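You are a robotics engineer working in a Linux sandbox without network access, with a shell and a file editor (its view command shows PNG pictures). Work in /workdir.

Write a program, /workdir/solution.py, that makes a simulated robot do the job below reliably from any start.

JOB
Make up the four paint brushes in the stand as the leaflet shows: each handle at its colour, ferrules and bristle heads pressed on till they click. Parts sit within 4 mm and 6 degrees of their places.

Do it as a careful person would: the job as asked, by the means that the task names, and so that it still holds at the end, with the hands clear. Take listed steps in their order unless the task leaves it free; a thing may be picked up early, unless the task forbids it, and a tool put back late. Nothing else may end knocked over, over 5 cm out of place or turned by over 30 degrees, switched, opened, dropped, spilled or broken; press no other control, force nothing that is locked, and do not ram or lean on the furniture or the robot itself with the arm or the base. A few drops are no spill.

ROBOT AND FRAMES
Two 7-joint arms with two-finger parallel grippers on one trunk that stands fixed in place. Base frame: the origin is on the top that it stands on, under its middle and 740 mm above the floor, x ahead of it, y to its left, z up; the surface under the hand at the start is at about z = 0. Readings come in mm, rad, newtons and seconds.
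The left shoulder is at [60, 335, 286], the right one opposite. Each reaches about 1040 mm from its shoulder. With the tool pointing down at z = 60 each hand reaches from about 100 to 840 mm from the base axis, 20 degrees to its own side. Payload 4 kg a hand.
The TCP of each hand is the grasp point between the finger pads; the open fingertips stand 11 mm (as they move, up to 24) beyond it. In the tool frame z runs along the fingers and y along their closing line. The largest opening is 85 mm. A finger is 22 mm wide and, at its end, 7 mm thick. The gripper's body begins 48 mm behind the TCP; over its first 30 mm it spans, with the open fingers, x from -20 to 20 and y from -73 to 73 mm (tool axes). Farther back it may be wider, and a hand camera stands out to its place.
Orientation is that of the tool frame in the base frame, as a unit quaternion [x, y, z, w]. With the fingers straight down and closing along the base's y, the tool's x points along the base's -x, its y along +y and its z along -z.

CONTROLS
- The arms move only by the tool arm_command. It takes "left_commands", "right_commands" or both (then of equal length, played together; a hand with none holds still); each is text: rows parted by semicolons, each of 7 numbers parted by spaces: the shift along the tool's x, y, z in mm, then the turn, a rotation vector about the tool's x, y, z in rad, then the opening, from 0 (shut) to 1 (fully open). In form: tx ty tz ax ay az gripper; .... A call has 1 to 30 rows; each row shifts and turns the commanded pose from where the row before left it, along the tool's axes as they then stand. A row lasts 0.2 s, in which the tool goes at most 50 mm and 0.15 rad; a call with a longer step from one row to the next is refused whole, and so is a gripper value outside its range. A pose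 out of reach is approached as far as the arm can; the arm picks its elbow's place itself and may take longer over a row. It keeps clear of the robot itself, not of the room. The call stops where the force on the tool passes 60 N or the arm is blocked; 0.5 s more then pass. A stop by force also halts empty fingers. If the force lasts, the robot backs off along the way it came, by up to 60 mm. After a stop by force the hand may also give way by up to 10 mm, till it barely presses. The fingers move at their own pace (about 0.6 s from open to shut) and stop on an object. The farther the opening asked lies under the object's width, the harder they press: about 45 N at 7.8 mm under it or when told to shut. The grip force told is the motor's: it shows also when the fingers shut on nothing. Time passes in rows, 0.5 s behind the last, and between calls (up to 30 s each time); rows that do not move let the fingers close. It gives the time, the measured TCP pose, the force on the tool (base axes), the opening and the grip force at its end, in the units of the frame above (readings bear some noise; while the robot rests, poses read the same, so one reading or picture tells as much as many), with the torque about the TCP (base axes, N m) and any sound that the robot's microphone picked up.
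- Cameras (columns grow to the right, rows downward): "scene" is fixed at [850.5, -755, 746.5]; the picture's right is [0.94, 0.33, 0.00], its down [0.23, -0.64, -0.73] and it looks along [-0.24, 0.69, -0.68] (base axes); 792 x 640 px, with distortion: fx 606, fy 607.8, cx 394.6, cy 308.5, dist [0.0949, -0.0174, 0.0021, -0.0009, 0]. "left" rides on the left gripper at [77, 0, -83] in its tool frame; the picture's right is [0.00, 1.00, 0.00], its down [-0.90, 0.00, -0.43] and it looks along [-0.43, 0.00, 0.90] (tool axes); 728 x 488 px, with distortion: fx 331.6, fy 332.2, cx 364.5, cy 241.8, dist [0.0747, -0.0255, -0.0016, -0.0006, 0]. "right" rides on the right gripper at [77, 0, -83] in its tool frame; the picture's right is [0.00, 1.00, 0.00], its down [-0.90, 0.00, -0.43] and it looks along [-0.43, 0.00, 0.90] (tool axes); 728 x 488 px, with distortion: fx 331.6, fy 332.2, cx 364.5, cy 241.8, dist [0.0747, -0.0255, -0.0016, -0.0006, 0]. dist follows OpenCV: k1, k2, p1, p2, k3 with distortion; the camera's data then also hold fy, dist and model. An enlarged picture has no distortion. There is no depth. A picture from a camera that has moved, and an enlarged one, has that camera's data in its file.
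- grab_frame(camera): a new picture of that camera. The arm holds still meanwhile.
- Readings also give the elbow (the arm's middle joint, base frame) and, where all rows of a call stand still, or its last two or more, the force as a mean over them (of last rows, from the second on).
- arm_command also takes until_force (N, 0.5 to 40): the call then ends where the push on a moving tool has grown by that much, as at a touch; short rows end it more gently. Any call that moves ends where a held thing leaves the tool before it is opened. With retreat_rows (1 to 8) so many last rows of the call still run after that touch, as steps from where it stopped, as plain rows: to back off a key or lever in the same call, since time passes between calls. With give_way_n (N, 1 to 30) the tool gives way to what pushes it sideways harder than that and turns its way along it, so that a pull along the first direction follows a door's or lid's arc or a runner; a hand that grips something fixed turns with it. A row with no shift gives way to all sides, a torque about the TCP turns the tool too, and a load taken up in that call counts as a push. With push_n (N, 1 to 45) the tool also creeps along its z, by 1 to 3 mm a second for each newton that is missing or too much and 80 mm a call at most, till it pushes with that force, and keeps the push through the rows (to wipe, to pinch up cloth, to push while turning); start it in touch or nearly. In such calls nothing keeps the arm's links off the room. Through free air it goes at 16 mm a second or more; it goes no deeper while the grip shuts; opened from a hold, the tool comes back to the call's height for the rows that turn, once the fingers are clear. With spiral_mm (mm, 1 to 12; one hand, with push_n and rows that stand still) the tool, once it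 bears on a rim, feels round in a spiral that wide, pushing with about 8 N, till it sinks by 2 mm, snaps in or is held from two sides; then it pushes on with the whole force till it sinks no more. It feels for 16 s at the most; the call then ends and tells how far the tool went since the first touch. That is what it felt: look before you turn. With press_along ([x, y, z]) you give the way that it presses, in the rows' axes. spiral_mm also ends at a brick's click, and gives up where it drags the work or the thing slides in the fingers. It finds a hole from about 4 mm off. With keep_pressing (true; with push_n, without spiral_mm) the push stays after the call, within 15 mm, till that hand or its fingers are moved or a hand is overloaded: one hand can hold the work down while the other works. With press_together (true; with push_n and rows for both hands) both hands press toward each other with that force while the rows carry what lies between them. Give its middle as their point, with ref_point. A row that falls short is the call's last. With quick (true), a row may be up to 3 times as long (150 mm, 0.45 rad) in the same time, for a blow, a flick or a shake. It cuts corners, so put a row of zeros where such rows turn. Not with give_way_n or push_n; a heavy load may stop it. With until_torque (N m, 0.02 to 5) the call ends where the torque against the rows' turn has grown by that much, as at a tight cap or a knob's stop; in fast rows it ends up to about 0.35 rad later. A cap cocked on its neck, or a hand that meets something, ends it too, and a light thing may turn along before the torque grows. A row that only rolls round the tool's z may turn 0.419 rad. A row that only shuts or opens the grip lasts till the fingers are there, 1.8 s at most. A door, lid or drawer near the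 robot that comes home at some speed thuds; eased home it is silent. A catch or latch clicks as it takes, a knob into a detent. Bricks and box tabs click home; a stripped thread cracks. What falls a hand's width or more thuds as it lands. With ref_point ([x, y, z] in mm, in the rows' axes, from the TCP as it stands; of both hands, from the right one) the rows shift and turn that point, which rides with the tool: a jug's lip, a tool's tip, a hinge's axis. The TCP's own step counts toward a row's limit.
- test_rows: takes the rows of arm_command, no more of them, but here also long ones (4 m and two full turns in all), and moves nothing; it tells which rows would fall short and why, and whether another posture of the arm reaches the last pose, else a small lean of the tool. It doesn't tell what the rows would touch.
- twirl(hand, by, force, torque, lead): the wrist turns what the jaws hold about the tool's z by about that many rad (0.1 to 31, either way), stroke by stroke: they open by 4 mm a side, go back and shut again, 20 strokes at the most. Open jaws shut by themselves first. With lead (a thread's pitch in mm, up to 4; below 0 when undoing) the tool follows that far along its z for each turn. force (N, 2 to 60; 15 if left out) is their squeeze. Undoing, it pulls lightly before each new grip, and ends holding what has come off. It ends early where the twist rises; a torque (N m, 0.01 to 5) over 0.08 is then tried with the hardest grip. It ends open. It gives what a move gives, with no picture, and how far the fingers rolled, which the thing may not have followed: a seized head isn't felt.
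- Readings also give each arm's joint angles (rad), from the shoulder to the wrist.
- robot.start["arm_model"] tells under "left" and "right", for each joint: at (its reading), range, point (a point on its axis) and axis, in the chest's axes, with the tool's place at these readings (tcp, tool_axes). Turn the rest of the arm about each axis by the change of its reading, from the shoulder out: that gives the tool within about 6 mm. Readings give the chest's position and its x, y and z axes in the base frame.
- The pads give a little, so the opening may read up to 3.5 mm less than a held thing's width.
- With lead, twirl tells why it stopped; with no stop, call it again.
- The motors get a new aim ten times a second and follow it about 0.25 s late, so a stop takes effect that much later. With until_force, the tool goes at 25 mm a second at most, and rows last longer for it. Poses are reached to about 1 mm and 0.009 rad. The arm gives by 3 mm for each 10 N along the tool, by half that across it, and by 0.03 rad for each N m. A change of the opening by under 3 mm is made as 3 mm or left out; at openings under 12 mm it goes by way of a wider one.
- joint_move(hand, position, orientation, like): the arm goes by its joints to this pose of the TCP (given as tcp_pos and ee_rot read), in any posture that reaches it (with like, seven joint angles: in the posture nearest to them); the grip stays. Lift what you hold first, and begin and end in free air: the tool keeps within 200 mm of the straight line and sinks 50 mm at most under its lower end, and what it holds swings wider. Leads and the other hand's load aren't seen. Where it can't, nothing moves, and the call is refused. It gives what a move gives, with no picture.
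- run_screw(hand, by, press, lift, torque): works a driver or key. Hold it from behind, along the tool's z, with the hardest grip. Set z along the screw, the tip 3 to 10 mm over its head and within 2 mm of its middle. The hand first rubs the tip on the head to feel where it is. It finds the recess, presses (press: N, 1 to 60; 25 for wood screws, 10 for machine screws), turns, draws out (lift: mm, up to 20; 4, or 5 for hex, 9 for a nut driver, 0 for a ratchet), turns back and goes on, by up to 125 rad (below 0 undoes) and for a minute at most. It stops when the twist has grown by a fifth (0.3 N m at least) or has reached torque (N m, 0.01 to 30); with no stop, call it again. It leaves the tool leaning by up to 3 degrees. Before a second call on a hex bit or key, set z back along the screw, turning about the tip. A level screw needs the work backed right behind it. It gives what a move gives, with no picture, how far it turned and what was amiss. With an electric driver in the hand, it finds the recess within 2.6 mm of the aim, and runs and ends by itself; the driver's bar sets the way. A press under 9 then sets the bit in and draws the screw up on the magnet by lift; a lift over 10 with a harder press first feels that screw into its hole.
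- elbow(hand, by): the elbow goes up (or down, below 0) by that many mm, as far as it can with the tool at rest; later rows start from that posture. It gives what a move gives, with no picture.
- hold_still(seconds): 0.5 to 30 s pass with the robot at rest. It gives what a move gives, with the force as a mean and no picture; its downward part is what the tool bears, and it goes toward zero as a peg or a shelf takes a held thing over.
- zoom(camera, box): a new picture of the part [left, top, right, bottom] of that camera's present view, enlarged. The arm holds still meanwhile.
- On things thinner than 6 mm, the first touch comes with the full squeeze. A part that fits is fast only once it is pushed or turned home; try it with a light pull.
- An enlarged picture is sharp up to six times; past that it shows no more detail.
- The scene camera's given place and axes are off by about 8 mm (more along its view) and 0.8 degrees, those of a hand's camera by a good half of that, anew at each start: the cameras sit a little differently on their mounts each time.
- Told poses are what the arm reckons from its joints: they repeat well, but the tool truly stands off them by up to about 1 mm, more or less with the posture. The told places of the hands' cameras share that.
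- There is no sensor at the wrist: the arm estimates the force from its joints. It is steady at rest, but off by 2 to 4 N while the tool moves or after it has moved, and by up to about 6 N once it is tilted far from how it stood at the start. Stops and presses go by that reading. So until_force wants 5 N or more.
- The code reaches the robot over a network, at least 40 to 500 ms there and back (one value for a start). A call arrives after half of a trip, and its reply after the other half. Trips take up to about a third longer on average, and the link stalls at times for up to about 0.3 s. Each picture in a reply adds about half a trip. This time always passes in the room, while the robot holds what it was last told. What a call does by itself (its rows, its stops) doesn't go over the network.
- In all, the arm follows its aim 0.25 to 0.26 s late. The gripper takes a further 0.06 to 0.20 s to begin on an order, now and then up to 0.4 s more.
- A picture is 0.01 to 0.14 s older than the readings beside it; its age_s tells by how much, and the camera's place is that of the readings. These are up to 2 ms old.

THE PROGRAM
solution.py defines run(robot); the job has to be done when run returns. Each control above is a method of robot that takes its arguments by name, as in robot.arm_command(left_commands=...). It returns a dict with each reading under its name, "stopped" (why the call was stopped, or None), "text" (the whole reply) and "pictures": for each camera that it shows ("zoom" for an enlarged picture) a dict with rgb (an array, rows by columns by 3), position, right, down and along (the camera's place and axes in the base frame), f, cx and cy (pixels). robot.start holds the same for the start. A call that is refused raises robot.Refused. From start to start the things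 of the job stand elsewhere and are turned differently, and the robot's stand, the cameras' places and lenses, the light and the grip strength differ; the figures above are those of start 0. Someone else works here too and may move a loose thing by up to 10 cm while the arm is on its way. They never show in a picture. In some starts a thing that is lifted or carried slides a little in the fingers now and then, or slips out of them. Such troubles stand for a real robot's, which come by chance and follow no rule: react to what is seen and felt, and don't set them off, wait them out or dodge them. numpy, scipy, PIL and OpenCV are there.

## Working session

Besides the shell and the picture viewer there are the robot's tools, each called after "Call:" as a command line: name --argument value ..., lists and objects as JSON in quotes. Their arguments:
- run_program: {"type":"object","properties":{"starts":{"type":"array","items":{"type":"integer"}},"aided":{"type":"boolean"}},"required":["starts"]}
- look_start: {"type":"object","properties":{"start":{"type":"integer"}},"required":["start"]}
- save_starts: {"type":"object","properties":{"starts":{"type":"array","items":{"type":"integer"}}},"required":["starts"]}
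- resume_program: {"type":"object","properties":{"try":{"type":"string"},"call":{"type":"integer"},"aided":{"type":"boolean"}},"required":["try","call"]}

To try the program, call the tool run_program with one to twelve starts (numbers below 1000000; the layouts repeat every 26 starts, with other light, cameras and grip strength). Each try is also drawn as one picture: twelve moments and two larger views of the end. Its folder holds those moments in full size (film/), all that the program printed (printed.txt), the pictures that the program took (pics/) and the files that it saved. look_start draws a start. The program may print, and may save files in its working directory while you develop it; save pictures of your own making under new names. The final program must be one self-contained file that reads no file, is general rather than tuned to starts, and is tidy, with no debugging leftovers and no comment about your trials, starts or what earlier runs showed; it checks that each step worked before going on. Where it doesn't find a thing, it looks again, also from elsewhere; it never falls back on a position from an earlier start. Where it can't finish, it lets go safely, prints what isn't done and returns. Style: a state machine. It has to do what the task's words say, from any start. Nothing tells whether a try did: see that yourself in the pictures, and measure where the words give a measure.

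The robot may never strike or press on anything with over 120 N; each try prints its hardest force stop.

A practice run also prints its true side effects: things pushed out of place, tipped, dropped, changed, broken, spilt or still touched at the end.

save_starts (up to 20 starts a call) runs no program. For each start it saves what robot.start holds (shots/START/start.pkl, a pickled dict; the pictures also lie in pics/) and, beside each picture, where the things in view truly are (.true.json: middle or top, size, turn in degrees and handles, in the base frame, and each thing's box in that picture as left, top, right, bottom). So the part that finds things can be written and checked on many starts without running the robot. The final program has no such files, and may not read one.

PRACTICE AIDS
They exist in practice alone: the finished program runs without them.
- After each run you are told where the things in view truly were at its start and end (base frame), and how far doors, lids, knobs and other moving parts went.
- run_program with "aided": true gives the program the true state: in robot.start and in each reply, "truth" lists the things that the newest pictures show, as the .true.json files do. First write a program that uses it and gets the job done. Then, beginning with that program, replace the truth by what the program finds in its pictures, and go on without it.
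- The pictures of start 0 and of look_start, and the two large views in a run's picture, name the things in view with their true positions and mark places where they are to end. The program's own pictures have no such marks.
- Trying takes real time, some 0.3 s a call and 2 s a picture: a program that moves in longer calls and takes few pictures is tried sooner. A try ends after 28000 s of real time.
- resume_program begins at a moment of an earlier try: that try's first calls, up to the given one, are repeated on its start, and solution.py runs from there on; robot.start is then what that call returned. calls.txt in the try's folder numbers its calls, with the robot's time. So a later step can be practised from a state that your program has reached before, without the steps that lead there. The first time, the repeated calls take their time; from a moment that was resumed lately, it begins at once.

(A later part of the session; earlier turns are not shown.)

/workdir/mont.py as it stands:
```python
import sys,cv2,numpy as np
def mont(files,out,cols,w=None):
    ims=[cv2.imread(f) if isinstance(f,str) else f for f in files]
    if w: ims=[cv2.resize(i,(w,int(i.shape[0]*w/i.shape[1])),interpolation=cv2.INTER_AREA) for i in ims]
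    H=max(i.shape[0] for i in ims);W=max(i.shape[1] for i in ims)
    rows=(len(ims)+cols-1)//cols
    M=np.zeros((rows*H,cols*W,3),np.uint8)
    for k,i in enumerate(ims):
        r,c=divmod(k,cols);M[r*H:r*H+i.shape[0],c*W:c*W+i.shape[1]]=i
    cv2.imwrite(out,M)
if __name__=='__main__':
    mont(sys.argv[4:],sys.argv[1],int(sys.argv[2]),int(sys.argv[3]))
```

```bash
cd /workdir && cat src/g_machine.py
```

```text
# ---------------------------------------------------------------- the state machine

class State(Enum):
    FIND_STAND = auto()
    UNFOLD = auto()
    CALIBRATE = auto()
    SURVEY = auto()
    CHOOSE = auto()
    SKIP = auto()
    APPROACH = auto()
    PICK = auto()
    CARRY = auto()
    HAND_OVER = auto()
    SET_DOWN = auto()
    ALIGN = auto()
    INSERT = auto()
    PRESS = auto()
    LET_GO = auto()
    VERIFY = auto()
    REGRIP = auto()
    FINAL_CHECK = auto()
    RECOVER = auto()
    GIVE_UP = auto()
    STOP = auto()
    DONE = auto()


MOST_TROUBLES, MOST_SURVEYS, MOST_REGRIPS, MOST_STEPS = 25, 5, 2, 400
LOOKOUTS = ((400, 430, 400), (450, 220, 430), (560, 260, 400))
CALIBRATION_VIEWS = ((0, 260, 0), (-80, 330, 0), (0, 220, 25), (80, 330, 0), (140, 280, 0), (-140, 280, 0))
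# For each round of a search: (front, along) of the spot on the board, the camera's range and its yaw.
SURVEY_VIEWS = (((70, 215, 470, 0),),
                ((110, 110, 330, 0), (90, 350, 330, 0)),
                ((120, 120, 380, 70), (20, 420, 380, -40)),
                ((-30, 130, 420, -70), (170, 330, 300, 40)))


class Job:
    """Each state is the method of that name, which returns the next state."""

    def __init__(self, robot):
        self.robot = robot
        self.bench = Bench(robot)
        self.planner = Planner(self.bench)
        self.part = self.arm = self.grasp = None
        self.steps = self.troubles = self.surveys = self.misses = 0
        self.given_up = False

    def run(self):
        state = State.FIND_STAND
        while state is not State.DONE:
            self.steps += 1
            if self.steps > MOST_STEPS or self.troubles > MOST_TROUBLES:
                state = State.GIVE_UP
            dev_state(self, state)  #DEV
            try:
                state = getattr(self, state.name.lower())()
            except (Trouble, self.robot.Refused) as trouble:
                print(f"{state.name}: {trouble}")
                self.troubles += 1
                if isinstance(trouble, Bump):
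                    self.troubles += MOST_TROUBLES // 3
                    self.planner.berth = WIDE_BERTH
                state = State.RECOVER

    # Getting about

    def follow_route(self, arm, goal):
        tools, joints = self.planner.route(arm, goal), arm.chain.posture(goal)[1]
        arm.parked = False
        for stretch in np.array_split(tools, 1 + int(abs(joints[6] - arm.joints[6]) / 1.5)):
            arm.move(*stretch, pace=32.0 if arm.load else 45.0)
            arm.raise_elbow()

    def travel(self, arm, goal):
        """Go to a pose in free air. A shoulder that swings over on the way would jam, so it is turned back."""
        if (distance(arm.tool, goal) < (12, 6)).all():
            return arm.settle(goal)
        self.follow_route(arm, goal)
        if arm.chain.flipped(arm.joints) and (upright := self.planner.upright(arm)):
            tool, joints = upright
            self.follow_route(arm, tool)
            for twist in (arm.joints[2], 0):
                arm.take_posture(tool, arm.chain.twisted(joints, twist))
            self.follow_route(arm, goal)
        if (distance(arm.tool, goal) > (8, 3)).any() and not arm.take_posture(goal, arm.chain.posture(goal)[1]):
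            raise Trouble(f"the {arm.name} arm fell short")

    def park(self, arm, keep_clear=Boxes.of()):
        if not arm.parked or arm.boxes().gap(keep_clear, ELBOW_ROOM) < ELBOW_ROOM:
            goal = self.planner.parking(arm, keep_clear)
            if goal is None:
                raise NoWay(f"no room for the {arm.name} arm")
            self.travel(arm, goal)
            arm.parked = True

    def park_both(self):
        for arm in sorted(self.bench.arms, key=lambda arm: arm.side * arm.tool[1, 3]):
            self.park(arm)

    def reach(self, arm, goal):
        """Travel, with the other arm out of the way."""
        self.park(self.bench.other(arm), swept(arm, goal))
        self.travel(arm, goal)

    def visit(self, arm, *view):
        """Bring a hand's camera to a viewpoint, if it can get there."""
        tool = self.planner.viewpoint(arm, *view)
        if tool is None:
            return False
        arm.set_jaws(FULL_OPENING)
        try:
            self.reach(arm, tool)
        except NoWay:
            return False
        arm.settle(tool, 1.5)
        return True

    # Finding things

    def find_stand(self):
        bench = self.bench
        for lookout in (None, *LOOKOUTS):
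            for arm in bench.arms if lookout else ():
                self.travel(arm, frame(-Z, Y, np.multiply(lookout, (1, arm.side, 1))))
            for camera in bench.cameras:
                if found := sight_stand(bench.look(camera)):
                    bench.board = bench.stand = levelled(found.pose)
                    return State.UNFOLD
        raise Trouble("the stand does not show")

    def unfold(self):
        """Bring the arms into the elbow-up posture that the plans count on."""
        for arm in self.bench.arms:
            arm.raise_elbow()
            aloft = shift(z=max(0, 420 - arm.tool[2, 3])) @ arm.tool
            if abs(arm.joints[0]) > np.pi / 2 and (posture := arm.chain.posture(aloft)):
                arm.move(aloft)
                arm.take_posture(aloft, posture[1])
        return State.CALIBRATE

    def calibrate(self):
        """See the stand from several sides, to learn its place and how the cameras truly sit."""
        bench, sightings = self.bench, []
        for arm in bench.arms:
            for yaw, range_, tilt in CALIBRATION_VIEWS:
                there = self.visit(arm, STAND_TOP * Z, range_, yaw, (tilt, tilt + 10, tilt - 10))
                if there and (sighting := bench.sighting(arm.camera, 20)):
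                    sightings.append(sighting)
            if sum(camera is arm.camera for camera, _, _ in sightings) < 2:
                raise Trouble(f"the stand does not show from the {arm.name} hand")
        bench.calibrate_hands(sightings)
        self.park_both()
        bench.calibrate_scene()
        return State.SURVEY

    def survey(self):
        """Look over the board for the missing parts, from other places each time."""
        bench, views = self.bench, []
        spots = SURVEY_VIEWS[self.surveys % len(SURVEY_VIEWS)]
        if self.surveys:
            self.park_both()
            bench.locate_leaflet()
        self.surveys += 1
        for arm, (front, along, range_, yaw) in itertools.product(bench.arms, spots):
            target = np.array([front, along * arm.side, BOARD_TOP])
            if self.visit(arm, target, range_, yaw * arm.side, (0, 8, 16, 24, 32, -8, -16)):
                views.append(bench.look(arm.camera, bench.patch(*target[:2], 0.39 * range_, 0.54 * range_), 0.7))
        self.park_both()
        views += [bench.look(bench.scene, bench.patch(65, along, 185, 170), 0.7) for along in (280, 0, -280)]
        bench.refresh([view for view in views if view])
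        return State.CHOOSE

    def choose(self):
        """Take the easiest part of the leaflet's present step, or move aside one that is in its way."""
        bench = self.bench
        loose, due = bench.loose_parts(), bench.due_parts()
        if not due:
            return State.FINAL_CHECK
        found = [part for part in loose if part.pose is not None]
        if self.surveys < 2 and any(part.pose is None and not part.skipped for part in loose):
            return State.SURVEY
        due = [part for part in due if part in found]
        near = [part for part in found if any(part is not mate and part.boxes().gap(mate.boxes()) < 30 for mate in due)]
        for parts, direct in ((due, True), (due, False), (near, False)):
            grasps = [grasp for part in parts if (grasp := self.planner.grasp(part, direct))]
            if grasps:
                on_stand = [grasp for grasp in grasps if grasp.part.middle[2] > STAND_TOP]
                self.grasp = min(on_stand or grasps, key=lambda grasp: grasp.cost + len(grasp.part.failures))
                self.part, self.arm = self.grasp.part, self.grasp.arm
                return State.APPROACH
        return State.SURVEY if self.surveys < MOST_SURVEYS else State.SKIP

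    def skip(self):
        """Leave out the parts that cannot be found or reached, and what goes onto them."""
        due = self.bench.due_parts()
        for part in self.bench.parts:
            part.skipped |= part in due or bool(part.carrier and part.carrier.skipped)
        self.surveys = 0
        return State.CHOOSE

    # Picking up

    def approach(self):
        """Go to the part and look again, since it may have been moved."""
        bench, part, arm = self.bench, self.part, self.arm
        expected = part.pose
        self.reach(arm, self.grasp.tool(self.grasp.standoff + 25))
        arm.set_jaws(self.grasp.opening)
        if not bench.track(part, bench.views(part.boxes().grown(14), arm)):
            bench.look_round(arm)
        elif (distance(expected, part.pose) < (12, 12)).all():
            if grasp := self.planner.grasp(part, self.grasp.direct, like=self.grasp):
                self.grasp = grasp
                return State.PICK
            part.failures += (self.grasp,)
        return State.CHOOSE

    def pick(self):
        part, arm, grasp = self.part, self.arm, self.grasp
        arm.set_jaws(grasp.opening)
        arm.way_out = grasp.tool(grasp.standoff + 25)
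        arm.settle(grasp.tool(grasp.standoff - 4))
        left = arm.feel(grasp.tool(), 8)
        if left > 4:
            raise Trouble(f"the {arm.name} hand met something {left:.0f} mm short of the {part.name}")
        if left > 1:
            arm.settle(arm.tool @ shift(z=-1.5))
        arm.take(part, grasp.hold.width)
        arm.way_out = self.planner.lifted(arm)
        arm.back_out()
        self.misses = 0
        return State.CARRY

    def carry(self):
        """Decide where the held part goes next."""
        part, arm = self.part, self.arm
        if part not in self.bench.due_parts() or self.misses > 5:
            return State.HAND_OVER if dangles(part, hold_of(arm)) and self.misses < 9 else State.SET_DOWN
        return State.ALIGN if self.planner.seating(arm, part, inv(arm.grip)) else State.HAND_OVER

    def sees_load(self, views):
        """Measure the grip; a load that twice does not show is all but out of the fingers, and gets laid down."""
        if not (shown := self.bench.measure_grip(self.arm, views)):
            print(f"The {self.part.name} does not show where the {self.arm.name} hand took it.")
            self.misses += 3
        return shown

    def hand_over(self):
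        """Pass the part to the other hand: from a hold by its sides to one from its top end, or back."""
        bench, part, giver = self.bench, self.part, self.arm
        taker = bench.other(giver)
        meeting = self.planner.meeting(giver, part, hold_of(giver))
        if not meeting:
            return State.SET_DOWN
        _, place, hold = meeting
        taker.set_jaws(hold.width + 14)
        try:
            self.reach(giver, giver.carrying(place))
            self.travel(taker, place @ hold.tool @ shift(z=-standoff(part, hold) - 15))
        except NoWay:
            return State.SET_DOWN
        if not self.sees_load(bench.meeting_views(giver)):
            return State.CARRY
        holds = [(cost + distance(hold.tool, option.tool)[1] / 10, option)
                 for cost, option in self.planner.takeovers(taker, part, hold_of(giver))
                 if (distance(place @ hold.tool, part.pose @ option.tool) < (15, 14)).all()]
        best = cheapest(holds, lambda option: self.planner.effort(taker, part.pose @ option.tool))
        if not best:
            self.misses += 1
            return State.CARRY
        hold = best[1]
        goal = part.pose @ hold.tool
        taker.way_out = goal @ shift(z=-standoff(part, hold) - 15)
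        taker.settle(goal @ shift(z=4 - standoff(part, hold)))
        if (left := taker.feel(goal, 7)) > 3:
            raise Trouble(f"the {taker.name} hand met something {left:.0f} mm short of the {part.name}")
        taker.take(part, hold.width)
        taker.way_out, giver.way_out = None, giver.tool @ shift(z=-standoff(part, hold_of(giver)) - 25)
        self.arm, self.misses = taker, 0
        giver.release(giver.opening + 12)
        giver.back_out()
        return State.CARRY

    def set_down(self):
        """Lay the held part on a free spot of the board."""
        part, arm = self.part, self.arm
        place = self.planner.set_down_pose(arm, part, hold_of(arm))
        if place is None:
            raise Trouble(f"no room to lay the {part.name} down")
        self.reach(arm, arm.carrying(shift(z=50) @ place))
        arm.way_out = arm.tool
        arm.feel(arm.carrying(shift(z=-4) @ place), 6)
        arm.way_out = arm.tool @ shift(z=-standoff(part, hold_of(arm)) - 25)
        arm.release(arm.opening + 12)
        arm.back_out()
        part.failures += (self.grasp,)
        self.bench.look_round(arm)
        return State.CHOOSE

    # Seating

    def align(self):
        """Hold the part over its place, and measure both it and what it goes onto."""
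        bench, part, arm = self.bench, self.part, self.arm
        _, roll = self.planner.seating(arm, part, inv(arm.grip))
        arm.grip = arm.grip @ roll
        hover = self.planner.hover(part)
        self.reach(arm, arm.carrying(ABOVE_HOVER @ hover))
        arm.way_out = arm.tool
        if free := arm.feel(arm.carrying(hover), 8) < 4:
            arm.settle(arm.carrying(hover))
        views = bench.views(bench.joint_region(part), arm, 2 + (self.misses > 0))
        shown = self.sees_load(views)
        bench.measure_carrier(part, views)
        if not shown or (distance(part.pose, self.planner.hover(part)) > (6, 4)).any():
            self.misses += 0.5 if shown or free else 3
            arm.way_out = shift(z=max(0, (hover - part.pose)[2, 3])) @ arm.way_out
            arm.back_out()
            return State.CARRY
        return State.INSERT

    def insert(self):
        """Lower the part until it touches; if that is early, look whether it is on the rim or past it."""
        bench, part, arm = self.bench, self.part, self.arm
        seat, depth = bench.seat_of(part), part.kind.depth
        arm.clicked = False
        arm.way_out = arm.carrying(seat @ shift(z=depth + 14))
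        arm.move(arm.way_out)
        arm.settle(arm.carrying(seat @ shift(z=depth + 6)), 0.5)
        arm.feel(arm.carrying(seat @ shift(z=-9)), 8, pace=4.0)
        dev_log("insert", bench.seat_gap(part), arm.force)  #DEV
        if bench.seat_gap(part) > part.kind.entered and self.misses >= 2:
            arm.push(10, spiral_mm=4)
            dev_log("spiral", bench.seat_gap(part), arm.force)  #DEV
        if bench.seat_gap(part) > part.kind.entered and not arm.clicked:
            views = bench.views(bench.joint_region(part), arm, 3)
            shown = bench.measure_grip(arm, views)
            bench.measure_carrier(part, views)
            if not shown or bench.seat_gap(part) > depth - 3.5:
                raise Trouble(f"the {part.name} came down on the rim")
        if bench.seat_gap(part) < -6 and not arm.clicked:
            raise Trouble(f"the {part.name} met nothing at its place")
        return State.PRESS

    def press(self):
        """A ferrule or a head has to click; a handle only has to reach the bottom of its socket."""
        part, arm = self.part, self.arm
        if part.carrier:
            arm.press_home(floor=part.level + 4)
        elif self.bench.seat_gap(part) > part.kind.entered:
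            for force in (15, 25, 6):
                arm.push(force)
            if self.bench.seat_gap(part) > part.kind.entered:
                raise Trouble(f"the {part.name} stuck in its socket")
        return State.LET_GO

    def let_go(self):
        """Stand the brush straight and open the hand."""
        part, arm = self.part, self.arm
        place = self.bench.place_of(part)
        part.seated, part.home = True, arm.clicked or not part.carrier
        arm.move(arm.carrying(shift(z=(part.pose - place)[2, 3]) @ place))
        dev_log("let go", arm.force, arm.tool[:3, 3])  #DEV
        arm.way_out = arm.tool @ shift(z=-standoff(part, hold_of(arm)) - 25)
        arm.release(arm.opening + 16)
        arm.back_out()
        return State.VERIFY

    def verify(self):
        bench, part = self.bench, self.part
        if not bench.measure_seated(part, bench.views(part.boxes().grown(14), self.arm)):
            self.park_both()
            bench.follow_stand()
            if not bench.measure_seated(part, bench.views(part.boxes().grown(14), count=3)):
                bench.forget(part)
                raise Trouble(f"the {part.name} is not at its place")
        self.surveys, self.arm.wary = 0, False
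        return State.CHOOSE if part.home or part.regrips >= MOST_REGRIPS else State.REGRIP

    def regrip(self):
        """Take hold of a part on its brush again, to press it home or to stand the brush straight."""
        part = self.part
        part.regrips += 1
        grasp = self.planner.grasp(part, False)
        if not grasp:
            raise Trouble(f"no room to take hold of the {part.name} again")
        self.arm = arm = grasp.arm
        arm.set_jaws(grasp.opening)
        self.reach(arm, grasp.tool(grasp.standoff + 25))
        arm.way_out = arm.tool
        arm.settle(grasp.tool(grasp.standoff - 4))
        arm.feel(grasp.tool(), 8)
        arm.take(part, grasp.hold.width)
        arm.clicked = part.home
        return State.PRESS

    def final_check(self):
        """With the hands clear, see that each brush stands whole and straight."""
        bench = self.bench
        self.park_both()
        for self.part in bench.parts:
            part = self.part
            if part.kind is HEAD and part.seated:
                views = bench.views((part.boxes() + part.carrier.boxes()).grown(12), count=3)
                if not bench.measure_seated(part, views):
                    if bench.follow_stand():
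                        return State.FINAL_CHECK
                    bench.forget(part)
                    return State.SURVEY
                if (distance(part.pose, bench.place_of(part)) > (2.4, 4)).any() and part.regrips < MOST_REGRIPS:
                    return State.REGRIP
        self.report()
        return State.DONE

    def report(self):
        undone = [part.name for part in self.bench.parts if not part.home]
        print("Not home: " + ", ".join(undone) if undone else "All four brushes are made up.")

    # When things go wrong

    def recover(self):
        """Get the hands back into free air, and go on from what they still hold."""
        bench = self.bench
        self.misses += 1
        readings = self.robot.hold_still(seconds=0.5)
        for arm in sorted(bench.arms, key=lambda arm: arm.load is not None):
            arm.read(readings)
            if arm is self.arm and arm.opening < 4:
                arm.load = None
                bench.forget(self.part)
            if arm.asked == 0 and (not arm.load or arm.load.seated):
                arm.release(arm.opening + 12)
            arm.back_out()
        if not bench.calibrated:
            return State.FIND_STAND
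        if self.arm and self.arm.load:
            return State.CARRY
        if self.grasp:
            self.grasp.part.failures += (self.grasp,)
            bench.look_round(self.arm)
            if self.part.pose is None and self.part in bench.due_parts():
                self.park_both()
                bench.look_in_place(self.part)
                if self.part.seated:
                    return State.REGRIP
        return State.CHOOSE

    def give_up(self):
        """Leave the rest undone, lay down what is held and clear the hands; if that fails too, stop."""
        self.steps = self.troubles = 0
        if self.given_up or not self.bench.calibrated:
            return State.STOP
        self.given_up = True
        for part in self.bench.parts:
            part.skipped, part.regrips = True, MOST_REGRIPS
        return State.RECOVER

    def stop(self):
        """Lower what is still held onto whatever is under it, and take the hand off it."""
        for arm in self.bench.arms:
            if arm.load:
                with suppress(Trouble, self.robot.Refused):
                    arm.feel(shift(z=-arm.tool[2, 3]) @ arm.tool, 6)
                    arm.release(arm.opening + 12)
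                    arm.move(arm.tool @ shift(z=-80), pace=20.0)
        self.report()
        return State.DONE


def run(robot):
    Job(robot).run()
```

```bash
cd /workdir && cat src/d_arm.py
```

```text
# ---------------------------------------------------------------- the arms

class Trouble(Exception):
    """A step did not work; the state machine makes things safe and tries again."""


class NoWay(Trouble):
    """An arm cannot get to a pose; it has not moved."""


class Bump(Trouble):
    """An arm was stopped where the way should have been free."""


class Chain:
    """The kinematics of one arm."""

    SWIVELS = np.radians(np.arange(-50, 51, 10))

    def __init__(self, model, chest):
        self.points, self.axes = [], []
        undo = chest
        for point, axis, angle in zip(model["point"], model["axis"], model["at"]):
            axis = unit(np.array(axis))
            self.points.append(moved(undo, point))
            self.axes.append(undo[:3, :3] @ axis)
            undo = undo @ self.about(np.array(point), axis, -angle)
        self.zero = undo @ pose(np.array(model["tool_axes"]).T, model["tcp"])
        self.signs = np.sign([axis[1] + axis[2] for axis in self.axes])
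        self.limits = np.array(model["range"])
        self.shoulder = np.r_[self.points[0][:2], self.points[1][2]]
        self.upper, self.fore, self.hand = np.diff([self.points[k][2] for k in (1, 3, 5)] + [self.zero[2, 3]])

    @staticmethod
    def about(point, axis, angle):
        spin = rotation(axis * angle)
        return pose(spin, point - spin @ point)

    def forward(self, joints):
        """The tool's pose and the elbow's place."""
        total = np.eye(4)
        for k in range(7):
            if k == 3:
                elbow = moved(total, self.points[3])
            total = total @ self.about(self.points[k], self.axes[k], joints[k])
        return total @ self.zero, elbow

    def links(self, tool, elbow):
        """Boxes round the upper arm and the forearm."""
        wrist = moved(tool, -self.hand * Z)
        boxes = Boxes.of()
        for a, b in ((self.shoulder + 0.3 * (elbow - self.shoulder), elbow), (elbow, wrist)):
            boxes += Boxes.of((-46, 46, -46, 46, -40, norm(b - a) + 40)).at(frame(b - a, cross(b - a, Z + 0.01), a))
        return boxes

    def posture(self, tool):
        """(cost, joints) of the easiest elbow-up posture that gives this pose, or None."""
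        to_wrist = moved(tool, -self.hand * Z) - self.shoulder
        cosine = (to_wrist @ to_wrist - self.upper ** 2 - self.fore ** 2) / (2 * self.upper * self.fore)
        if not np.cos(self.limits[3, 1] - 0.06) < cosine < np.cos(0.3):
            return None
        bend, line = np.arccos(cosine), unit(to_wrist)
        up = unit(Z - line * line[2])
        out = np.outer(np.cos(self.SWIVELS), up) + np.outer(np.sin(self.SWIVELS), cross(line, up))
        raised = np.arctan2(self.fore * np.sin(bend), self.upper + self.fore * cosine)
        z, y = line * np.cos(raised) + out * np.sin(raised), cross(out, line)
        upper = np.stack([cross(y, z), y, z], axis=2)
        wrist = (upper @ rotation(bend * Y)).transpose(0, 2, 1) @ tool[:3, :3] @ self.zero[:3, :3].T
        ahead, back = self.euler(upper, 1), self.euler(upper, -1)
        shoulder = np.where(np.abs(ahead[:, 2:]) < np.pi / 2, ahead, back)
        joints = np.column_stack([shoulder, np.full(len(out), bend), self.euler(wrist, 1)]) * self.signs
        room = np.delete(np.minimum(joints - self.limits[:, 0], self.limits[:, 1] - joints), 3, axis=1).min(1)
        cost = (np.abs(self.SWIVELS) + 3 * np.maximum(0, 0.4 - room) + 3 * np.maximum(0, 0.5 - joints[:, 5])
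                + 3 * max(0, 0.6 - bend, bend - 2.3) + np.maximum(0, np.abs(joints[:, 4]) - 1.5)
                + 0.1 * np.abs(joints[:, 6]))
        cost[(room < 0.08) | (joints[:, 5] < 0.2) | (np.abs(joints[:, 4]) > 2.3)] = np.inf
        best = cost.argmin()
        return (cost[best], joints[best]) if np.isfinite(cost[best]) else None

    @staticmethod
    def flipped(joints):
        return abs(joints[2]) > np.pi / 2

    def unflipped(self, joints):
        """The same posture, with the shoulder's angles on their usual side."""
        if not self.flipped(joints):
            return joints
        return joints * (1, -1, 1, 1, 1, 1, 1) - np.pi * np.sign(joints) * (1, 0, 1, 0, 0, 0, 0)

    def twisted(self, joints, twist):
        """The posture with this twist of the upper arm, and the shoulder turned to make up for it."""
        return joints + (twist - joints[2]) * np.array([-self.signs[0] * self.signs[2], 0, 1, 0, 0, 0, 0])

    @staticmethod
    def euler(turns, branch):
        """Angles about z, y and z again."""
        return np.column_stack([np.arctan2(branch * turns[:, 1, 2], branch * turns[:, 0, 2]),
                                branch * np.arccos(np.clip(turns[:, 2, 2], -1, 1)),
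                                np.arctan2(branch * turns[:, 2, 1], -branch * turns[:, 2, 0])])


FULL_OPENING, LONGEST_SLIDE = 85.0, 37.0


def tip_reach(opening):
    """How far the fingertips stand beyond the TCP."""
    return np.sqrt(57.5 ** 2 - (opening / 2 - 5.5) ** 2) - 33


@lru_cache(maxsize=None)
def finger_boxes(opening):
    tip, pad = tip_reach(opening), opening / 2
    pieces = ((11, 7, 38, 0), (9, 13, 40, 6), (15, 31, 64, 36))
    return Boxes.of(*[(-half, half, side * pad, side * (pad + thick), tip - rear, tip - front)
                      for side in (-1, 1) for half, thick, rear, front in pieces])


HAND_BODY = Boxes.of((-20, 20, -73, 73, -92, -44), (-38, 38, -42, 42, -140, -72), (-43, 43, -43, 43, -350, -140),
                     (-58, -35, -17, 17, -130, -78), (66, 104, -14, 14, -120, -74), (35, 76, -46, 46, -168, -118))


def hand_boxes(opening):
    return finger_boxes(round(opening)) + HAND_BODY


def squared(shape, grip):
    """A part's pose in the tool frame once the pads have centred it and turned it square to them."""
    middle = moved(grip, shape.height / 2 * Z)
    closing = max((*grip[:3, :3].T, *-grip[:3, :3].T), key=lambda axis: axis[1])
    return shift(*middle * (1, 0, 1)) @ turn_onto(closing, Y) @ shift(*-middle) @ grip


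class Arm:
    """One arm with its gripper: its readings and its plain moves.

    grip is the load's pose in the tool frame; way_out leads back to free air from a tight spot.
    It is wary after it has bumped into something.
    """

    def __init__(self, robot, name):
        start = robot.start
        self.robot, self.name = robot, name
        self.side = 1 if name == "left" else -1
        self.chain = Chain(start["arm_model"][name], pose(np.array(start["chest axes"]).T, start["chest position"]))
        self.load = self.grip = self.way_out = None
        self.parked = self.clicked = self.wary = False
        self.read(start)
        self.asked = FULL_OPENING
        self.camera = Camera(robot, name, self)

    def read(self, reply):
        """Take over the readings of a reply; the load rides along."""
        get = lambda key: reply[f"{self.name}_{key}"]
        self.tool = pose(Rotation.from_quat(get("ee_rot")).as_matrix(), get("tcp_pos"))
        self.joints, self.elbow = np.array(get("joint angles")), np.array(get("elbow"))
        self.force, self.opening = np.array(get("contact_force")), get("width")
        self.clicked |= any(sound in reply["text"].partition("heard:")[2] for sound in ("snap", "click"))
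        if self.load:
            self.load.pose = self.tool @ self.grip
        dev_reply(self, reply)  #DEV
        return reply

    def boxes(self):
        return hand_boxes(self.opening).at(self.tool) + self.chain.links(self.tool, self.elbow)

    def loaded_hand(self):
        """The hand and what it holds, in the tool frame."""
        return hand_boxes(self.opening) + (self.load.shape.body.at(self.grip) if self.load else Boxes.of())

    def own_blockers(self):
        """The pieces of the hand that its own camera has in front of it."""
        return (finger_boxes(int(self.opening + 1.5)) + Boxes.of((-20, 20, -73, 73, -92, -44))).at(self.tool)

    def send(self, steps, **options):
        """Play rows, in as many calls as they need; returns the last reply."""
        for first in range(0, len(steps), 30):
            rows = (" ".join(f"{value:.5f}" for value in (*step, self.asked / FULL_OPENING))
                    for step in steps[first:first + 30])
            reply = self.read(self.robot.arm_command(**{f"{self.name}_commands": ";".join(rows)}, **options))
            if reply["stopped"]:
                break
        if self.load and "left the tool" in str(reply["stopped"]):
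            self.read(self.robot.hold_still(seconds=1))
        if self.load and self.opening < 4:
            raise Trouble(f"the {self.load.name} slipped out of the {self.name} hand")
        return reply

    def steps_along(self, poses, pace):
        """Rows from the present pose through the given ones, easing in and out."""
        poses = [self.tool, *poses]
        legs = [to_step(inv(a) @ b) for a, b in zip(poses, poses[1:])]
        marks = np.cumsum([0] + [max(norm(leg[:3]) / pace, norm(leg[3:]) / 0.14, 1e-6) for leg in legs])
        count = int(np.ceil(marks[-1] + 1.2)) if marks[-1] > 0.2 else 1
        speeds = np.ones(count)
        speeds[0], speeds[-1] = 0.5, 0.3
        places = np.interp(np.cumsum(speeds) / speeds.sum() * marks[-1], marks, np.arange(len(poses)))
        legs_at = np.minimum(places.astype(int), len(legs) - 1)
        way = [self.tool] + [poses[k] @ from_step(legs[k] * (place - k)) for k, place in zip(legs_at, places)]
        return [to_step(inv(a) @ b) for a, b in zip(way, way[1:])]

    def move(self, *poses, pace=45.0):
        """Go through free air by way of these poses; if wary, slowly and no farther than to a touch."""
        options = {"until_force": 18} if self.wary else {}
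        reply = self.send(self.steps_along(poses, pace) + [np.zeros(6)], **options)
        if reply["stopped"]:
            self.wary = True
            raise Bump(f"the {self.name} arm was stopped: {reply['stopped']}")

    def raise_elbow(self):
        """The elbow sinks aside as the wrist turns; bring it back up to where the plans have it."""
        posture = self.chain.posture(self.tool)
        sunk = self.chain.forward(posture[1])[1][2] - self.elbow[2] if posture else 0
        if sunk > 12:
            before = self.tool, self.elbow  #DEV
            self.read(self.robot.elbow(hand=self.name, by=float(sunk)))
            dev_log("   elbow", sunk, self.elbow - before[1], distance(before[0], self.tool))  #DEV

    def settle(self, goal, tolerance=0.8):
        """Go to a nearby pose and trim what is left over."""
        for _ in range(3):
            left = to_step(inv(self.tool) @ goal)
            if norm(left[:3]) < tolerance and norm(left[3:]) < tolerance / 80:
                return
            self.move(goal, pace=25.0)
        if norm(self.tool[:3, 3] - goal[:3, 3]) > 3:
            raise Trouble(f"the {self.name} hand did not get to its place")

    def feel(self, goal, force, pace=5.0):
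        """Go straight toward a pose until something is touched; returns the distance left."""
        self.send(self.steps_along([goal], pace), until_force=force)
        return norm(goal[:3, 3] - self.tool[:3, 3])

    @property
    def down(self):
        return -self.tool[2, :3]

    def push(self, force, step=np.zeros(6), **options):
        self.send([step / 3] * 3 + [np.zeros(6)] * 4, push_n=force, press_along=self.down.tolist(), **options)

    def press_home(self, floor):
        """Press down by stages until it clicks or the fingertips sink to the floor's height, and ease off again.

        The arm bends aside under the push, which is made up for.
        """
        def may_press():
            return not self.clicked and moved(self.tool, tip_reach(self.opening) * Z)[2] > floor

        start, down, trim, bend = self.tool, self.down, np.zeros(6), np.zeros(6)
        for force in (16, 26, 36, 45, 45):
            if may_press():
                self.push(force, -bend * force - trim)
                trim, off = -bend * force, to_step(inv(start) @ self.tool)
                off[:3] -= down * (off[:3] @ down)
                bend = (off - trim) / force
                dev_log("press", force, self.force, self.clicked, (self.tool - start)[:3, 3], np.degrees(off[3:]))  #DEV
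        for _ in range(6):
            if may_press() and 30 < self.force[2] < 52:
                self.move(shift(z=-2) @ self.tool)
                dev_log("harder", self.force, self.clicked)  #DEV
        if self.force[2] > 10:
            self.push(6, -trim)
            dev_log("eased", self.force, (self.tool - start)[:3, 3])  #DEV

    def set_jaws(self, opening):
        opening = float(np.clip(opening, 0, FULL_OPENING))
        if opening != self.asked or abs(opening - self.opening) > 3:
            self.asked = opening
            self.send([np.zeros(6)])

    def take(self, part, width):
        self.set_jaws(0)
        if not -4 < self.opening - width < 2.5:
            raise Trouble(f"the {self.name} hand shut to {self.opening:.0f} mm on the {part.name}, not {width:.0f}")
        self.load, self.grip = part, squared(part.shape, inv(self.tool) @ part.pose)

    def carrying(self, place):
        """The tool's pose that puts the load at this one."""
        return place @ inv(self.grip)

    def back_out(self):
        goal, self.way_out = self.way_out, None
        if goal is not None:
            self.move(goal, pace=20.0)

    def release(self, opening):
        self.load = None
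        self.set_jaws(opening)

    def take_posture(self, goal, joints):
        """Go to a pose in the given posture, if the arm finds a way of its own."""
        try:
            self.read(self.robot.joint_move(hand=self.name, position=goal[:3, 3].tolist(), like=joints.tolist(),
                                            orientation=Rotation.from_matrix(goal[:3, :3]).as_quat().tolist()))
        except self.robot.Refused:
            return False
        return True
```

```bash
cd /workdir && cat dev/lab.py && cat dev/t40.py && cat /tmp/e1.py | head -20 && cat build.py && ls dev runs | head -300 | tr '\n' ' '
```

```text
import sys,pickle,time,glob,json
sys.path.insert(0,'/workdir')
for f in ('a_geometry','b_shapes','c_vision','d_arm','e_bench','f_planner'): exec(compile(open(f'/workdir/src/{f}.py').read(),f,'exec'))
from mont import mont
np.set_printoptions(precision=2,suppress=True,linewidth=200)
def told(p): return pose(np.column_stack([p['right'],p['down'],p['along']]),p['position'])
def ortho_fix(T):
    T=T.copy();T[:3,:3]=Rotation.from_matrix(T[:3,:3]).as_matrix();return T
def st(T):
    s=to_step(T);return np.r_[s[:3],np.degrees(s[3:])]
def draw(view,items,scale=1,crop=None):
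    im=cv2.resize(view.rgb[...,::-1],None,fx=scale,fy=scale,interpolation=cv2.INTER_CUBIC)
    allp=[]
    for shape,T,col in items:
        e=visible_edges(shape,T,view)[0]
        a=(view.project(moved(T,e['middle']-e['half']*.6))[0]+.5)*scale-.5;b=(view.project(moved(T,e['middle']+e['half']*.6))[0]+.5)*scale-.5
        allp.append(a)
        for p,q in zip(a,b): cv2.line(im,tuple((p*16).round().astype(int)),tuple((q*16).round().astype(int)),col,1,cv2.LINE_AA,4)
    if crop:
        p=np.concatenate(allp)
        if len(p):
            c=(p.min(0)+p.max(0))/2;h=np.ptp(p,axis=0).max()*.62+8
            im=cv2.warpAffine(im,np.array([[1,0,h-c[0]],[0,1,h-c[1]]]).round(),(int(2*h),int(2*h)))
        im=cv2.resize(im,(crop,crop),interpolation=cv2.INTER_AREA)
    return im
def load(s):
    d=pickle.load(open(f'/workdir/runs/011_start{s}/data.pkl','rb'))
    for x in d['data']:
        bl=Boxes.of()
        for n,(T,e,o) in x['arms'].items(): bl+=(finger_boxes(round(o)) if n==x['cam'] else hand_boxes(o)).at(T)
        x['view']=View(x['pic'],ortho_fix(told(x['pic'])),bl)
    t=[t for t in d['truth'] if t['name']=='brush stand'][0]
    d['B']=shift(*t['centre'][:2])@turn(Z,t['yaw']-90)
    return d
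def solve_dims(make,P,free,obs,reach,width,sig=3.0):
    """obs: list of [key,pose,views,slack]; one Gauss-Newton step over dims with poses marginalised."""
    A=np.eye(len(free))/sig**2;b=np.zeros(len(free));cache={};back=[];tot=[0,0]
    for o in obs:
        key,T,views,slack=o
        if key not in cache:
            S=make(P,key);D=[]
            for k in free:
                Q=dict(P);Q[k]+=1e-5;D.append((make(Q,key).edges['middle']-S.edges['middle'])/1e-5)
            cache[key]=S,np.stack(D,2)
        S,D=cache[key]
        sm=[x for v in views if (x:=edge_samples(S,T,T,v,reach))]
        if not sm: continue
        w,J,tg,sg,ch=map(np.concatenate,zip(*sm))
        r=tg[:,BINS];h=w*sg[:,BINS]*np.exp(-.5*(r/width)**2);tot[0]+=h.sum();tot[1]+=w.sum();h=h/4/width**2
        K=np.einsum('ni,nik->nk',J[:,:3],D[ch])
        H=J.T@(J*h[:,None])+np.diag(slack**-2.);C=J.T@(K*h[:,None]);g=J.T@(h*r)
        A+=K.T@(K*h[:,None])-C.T@inv(H)@C;b+=K.T@(h*r)-C.T@inv(H)@g;back.append((o,H,C,g))
    d=np.linalg.solve(A,b)
    for k,x in zip(free,d): P[k]+=x
    for o,H,C,g in back: o[1]=o[1]@from_step(inv(H)@(g-C@d))
    return tot[0]/tot[1],np.sqrt(np.diag(inv(A)))
def loadcal(s):
    d=load(s);c=pickle.load(open('/workdir/dev/cal.pkl','rb'))[s];d['B']=c['B']
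    for x in d['data']: x['view'].pose=x['view'].pose@c[x['cam']]
    return d
def loadfull(s):
    d=loadcal(s);B=d['B'];tint={}
    for x in d['data']:
        v=x['view']
        if x['tag'] in('cal','stand'):
            p=moved(B,[(u,w,9) for u in(-75,65,90) for w in range(-200,201,20)]);p=p[v.shows(p)]
            tint.setdefault(x['cam'],[]).append(np.median(v.sample(v.project(p)[0],2),0))
    for x in d['data']:
        v=x['view'];x['view']=View(x['pic'],v.pose,v.blockers+(STAND.body+RACK).at(B).grown(-1),np.median(tint[x['cam']],0))
    return d
def mkground(B):
    def ground(p):
        G=BOARD+RACK+STAND.body;q=moved(inv(B),p)
        return ((abs(q[:,None,:2]-G.middles[:,:2])<G.halves[:,:2]).all(2)*(G.middles+G.halves)[:,2]).max(1)
    def allowed(p):
        q=moved(inv(B),p);return (abs(q[:,0]-70)<200)&(abs(q[:,1])<520)
    return ground,allowed
def dev_reply(*a): pass
def dev_fit(*a): pass
def dev_picture(*a): pass
def truth_bench(s):
    class R: start=pickle.load(open(f'/workdir/shots/{s}/start.pkl','rb'))
    b=Bench(R);th={}
    for f in glob.glob(f'/workdir/shots/{s}/pics/*.true.json'):
        for t in json.load(open(f))['things']: th[t['name'],tuple(t['centre'])]=t
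    th=list(th.values());t=[t for t in th if t['name']=='brush stand'][0]
    b.board=b.stand=shift(*t['centre'][:2])@turn(Z,t['yaw']-90)
    for p in b.parts:
        c=[t for t in th if all(w in t['name'] for w in p.name.split()[-2:])]
        if not c: continue
        t=c[0];th.remove(t);h=p.shape.height/2
        T=shift(*t['centre'])@turn(Z,t['yaw']+180*(p.kind is HANDLE))@turn(X,t['tilt'])@shift(z=-h)
        p.pose=min(resting_poses(p.shape,T,b.ground),key=lambda T:abs(p.shape.body.at(T).corners()[:,2].max()-t['foot_top_z'][1]))
    return b
class DEV: pics=0
def dev_log(*a): print(*a)
def loadfit(run,n):
    d=pickle.load(open(f'/workdir/runs/{run}/fits/{n:03d}.pkl','rb'));V=[]
    for v in d['views']:
        rgb=cv2.imread(sorted(glob.glob(f'/workdir/runs/{run}/pics/*_zoom.png'),key=lambda f:int(f.split('/')[-1].split('_')[0]))[v['n']-1+globals().get('PICOFF',0)])[...,::-1].copy()
        V.append(View(dict(rgb=rgb,f=v['f'],cx=v['c'][0],cy=v['c'][1]),v['pose'],Boxes(*v['bl']),v['tint'],v['doubt']))
    d['V']=V;return d
def fit_bench(run,n):
    d=pickle.load(open(f'/workdir/runs/{run}/fits/{n:03d}.pkl','rb'))
    class R: start=pickle.load(open(f'/workdir/shots/{int(run.split("start")[1])%26}/start.pkl','rb'))
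    b=Bench(R);b.board=d['B'];b.stand=d['stand'];b.calibrated=True
    for p,(n,T,s) in zip(b.parts,d['parts']): p.pose=T;p.seated=s
    b.N={p.name:p for p in b.parts}
    for a in b.arms:
        a.tool,a.joints,a.opening,a.grip,l=d['arms'][a.name];a.load=b.N.get(l);a.elbow=a.chain.forward(a.joints)[1]
    return b
exec(open('/workdir/dev/lab.py').read())
d=loadfit('058_start90',2);b=fit_bench('058_start90',2)
def pj(run,n): return json.load(open(f'/workdir/runs/{run}/pics/{n:03d}_zoom.json'))
err={};tint={}
for v,n,c in zip(d['V'],(71,75,77),'lrs'):
    err[c]=inv(Camera.told_pose(pj('058_start90',n)))@v.pose;tint[c]=v.tint
def view(n,c):
    p=pj('054_start90',n);p['rgb']=cv2.imread(f'/workdir/runs/054_start90/pics/{n:03d}_zoom.png')[...,::-1].copy()
    return View(p,Camera.told_pose(p)@err[c],(RACK.grown(-0.7) + b.leaflet).at(b.board) + STAND.core.at(b.stand),tint[c],0.7)
def show(f): print([p.name for p in b.parts if p.shape is f.shape][0],'merit %.2f share %.2f firm %.2f col %.2f seen %d disc %.2f'%(f.merit,f.share,f.firmness,f.colour,f.seen,f.discount),moved(inv(b.board),moved(f.pose,f.shape.height/2*Z)),(inv(b.board)@f.pose)[:3,2],(inv(b.board)@f.pose)[:3,0])
V=[view(n,c) for n,c in zip((71,75,77,78,79),'lrsss')]
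if __name__=='__main__':
  for p in b.parts: p.pose=None
  for f in search([p.shape for p in b.parts],V,b.ground,b.on_table,Boxes.of()): show(f)
  print()
  for f in search.fits:
    if f.shape is b.N['medium head'].shape: show(f)
import sys; sys.path.insert(0,'/workdir')
def edit(f,*pairs):
    p='/workdir/src/'+f+'.py'; s=open(p).read()
    for a,b in zip(pairs[::2],pairs[1::2]):
        assert s.count(a)==1,(s.count(a),a)
        s=s.replace(a,b)
    open(p,'w').write(s)
edit('d_arm',
'''FULL_OPENING = 85.0
''','''FULL_OPENING, LONGEST_SLIDE = 85.0, 37.0
''',
'''way_out leads back to free air from a tight spot.
''','''way_out leads back to free air from a tight spot.
    It is wary after it has bumped into something.
''',
'self.parked = self.clicked = False','self.parked = self.clicked = self.wary = False',
'''        """Go through free air by way of these poses."""
        reply = self.send(self.steps_along(poses, pace) + [np.zeros(6)])
        if reply["stopped"]:
''','''        """Go through free air by way of these poses; if wary, slowly and no farther than to a touch."""
import sys,glob,re
parts=[open(f).read().strip('\n') for f in sorted(glob.glob('/workdir/src/*.py'))]
s='\n\n\n'.join(parts)+'\n'
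if 'final' in sys.argv: s=''.join(l for l in s.splitlines(True) if not l.rstrip().endswith('#DEV'))
else: s+=open('/workdir/dev/hooks.py').read()
open('/workdir/solution.py','w').write(s);compile(s,'solution.py','exec');print(len(s.splitlines()),'lines')
dev: around.py cal.pkl collect.py hooks.py k.py lab.py meas.py partfits.pkl standfits.pkl t1.py t10.py t11.py t12.py t13.py t14.py t15.py t16.py t17.py t18.py t19.py t2.py t20.py t21.py t22.py t23.py t24.py t25.py t26.py t27.py t28.py t29.py t3.py t30.py t31.py t4.py t40.py t5.py t6.py t7.py t8.py t9.py x0.py x1.py  runs: 003_start1 004_start1 005_start1 006_start1 007_start1 008_start1 009_start1 010_start1 011_start0 011_start17 011_start25 011_start4 011_start6 011_start8 012_start0 013_start1 013_start2 013_start3 013_start4 013_start5 013_start6 013_start7 013_start8 014_start1 014_start10 014_start11 014_start12 014_start13 014_start14 014_start15 014_start16 014_start2 014_start9 015_start17 015_start18 015_start19 015_start2 015_start20 015_start21 015_start22 015_start23 015_start24 015_start25 016_start2 016_start4 017_start0 017_start10 017_start16 017_start2 017_start3 017_start4 017_start7 017_start9 018_start30 018_start31 018_start32 018_start33 018_start34 018_start35 018_start36 018_start37 018_start38 018_start39 023_start0 023_start2 023_start30 023_start34 024_start1019 024_start1028 024_start1037 024_start1039 025_start1008 025_start1019 025_start1035 025_start1037 025_start1057 025_start1074 026_start1008 026_start1019 026_start1028 026_start1035 026_start1037 026_start1039 026_start1057 026_start1074 027_start1001 027_start1002 027_start1003 027_start1004 027_start1005 027_start1006 028_start40 028_start41 028_start42 028_start43 028_start44 028_start45 028_start46 028_start47 028_start48 028_start49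 028_start50 028_start51 029_start52 029_start53 029_start54 029_start55 029_start56 029_start57 029_start58 029_start59 029_start60 029_start61 029_start64 029_start65 030_start57 031_start1009 031_start1010 031_start1011 031_start1012 031_start1013 031_start1014 032_start1015 032_start1018 033_start66 033_start67 033_start68 033_start69 033_start70 033_start71 033_start72 033_start73 033_start74 033_start75 033_start76 033_start77 034_start69 035_start1021 035_start1027 035_start1031 036_start1021 036_start1080 036_start1085 036_start1090 037_start1021 038_start1021 039_start1080 040_start1080 041_start1080 042_start78 042_start79 042_start80 042_start81 042_start82 042_start83 042_start84 042_start85 042_start86 042_start87 042_start88 042_start89 043_start89 044_start89 045_start89 046_start89 047_start89 048_start78 048_start81 048_start84 048_start89 049_start89 050_start89 051_start89 052_start78 052_start81 052_start84 052_start89 053_start79 053_start84 053_start86 053_start89 054_start100 054_start101 054_start90 054_start91 054_start92 054_start93 054_start94 054_start95 054_start96 054_start97 054_start98 054_start99 055_start98 056_start98 057_start98 058_start90 
```

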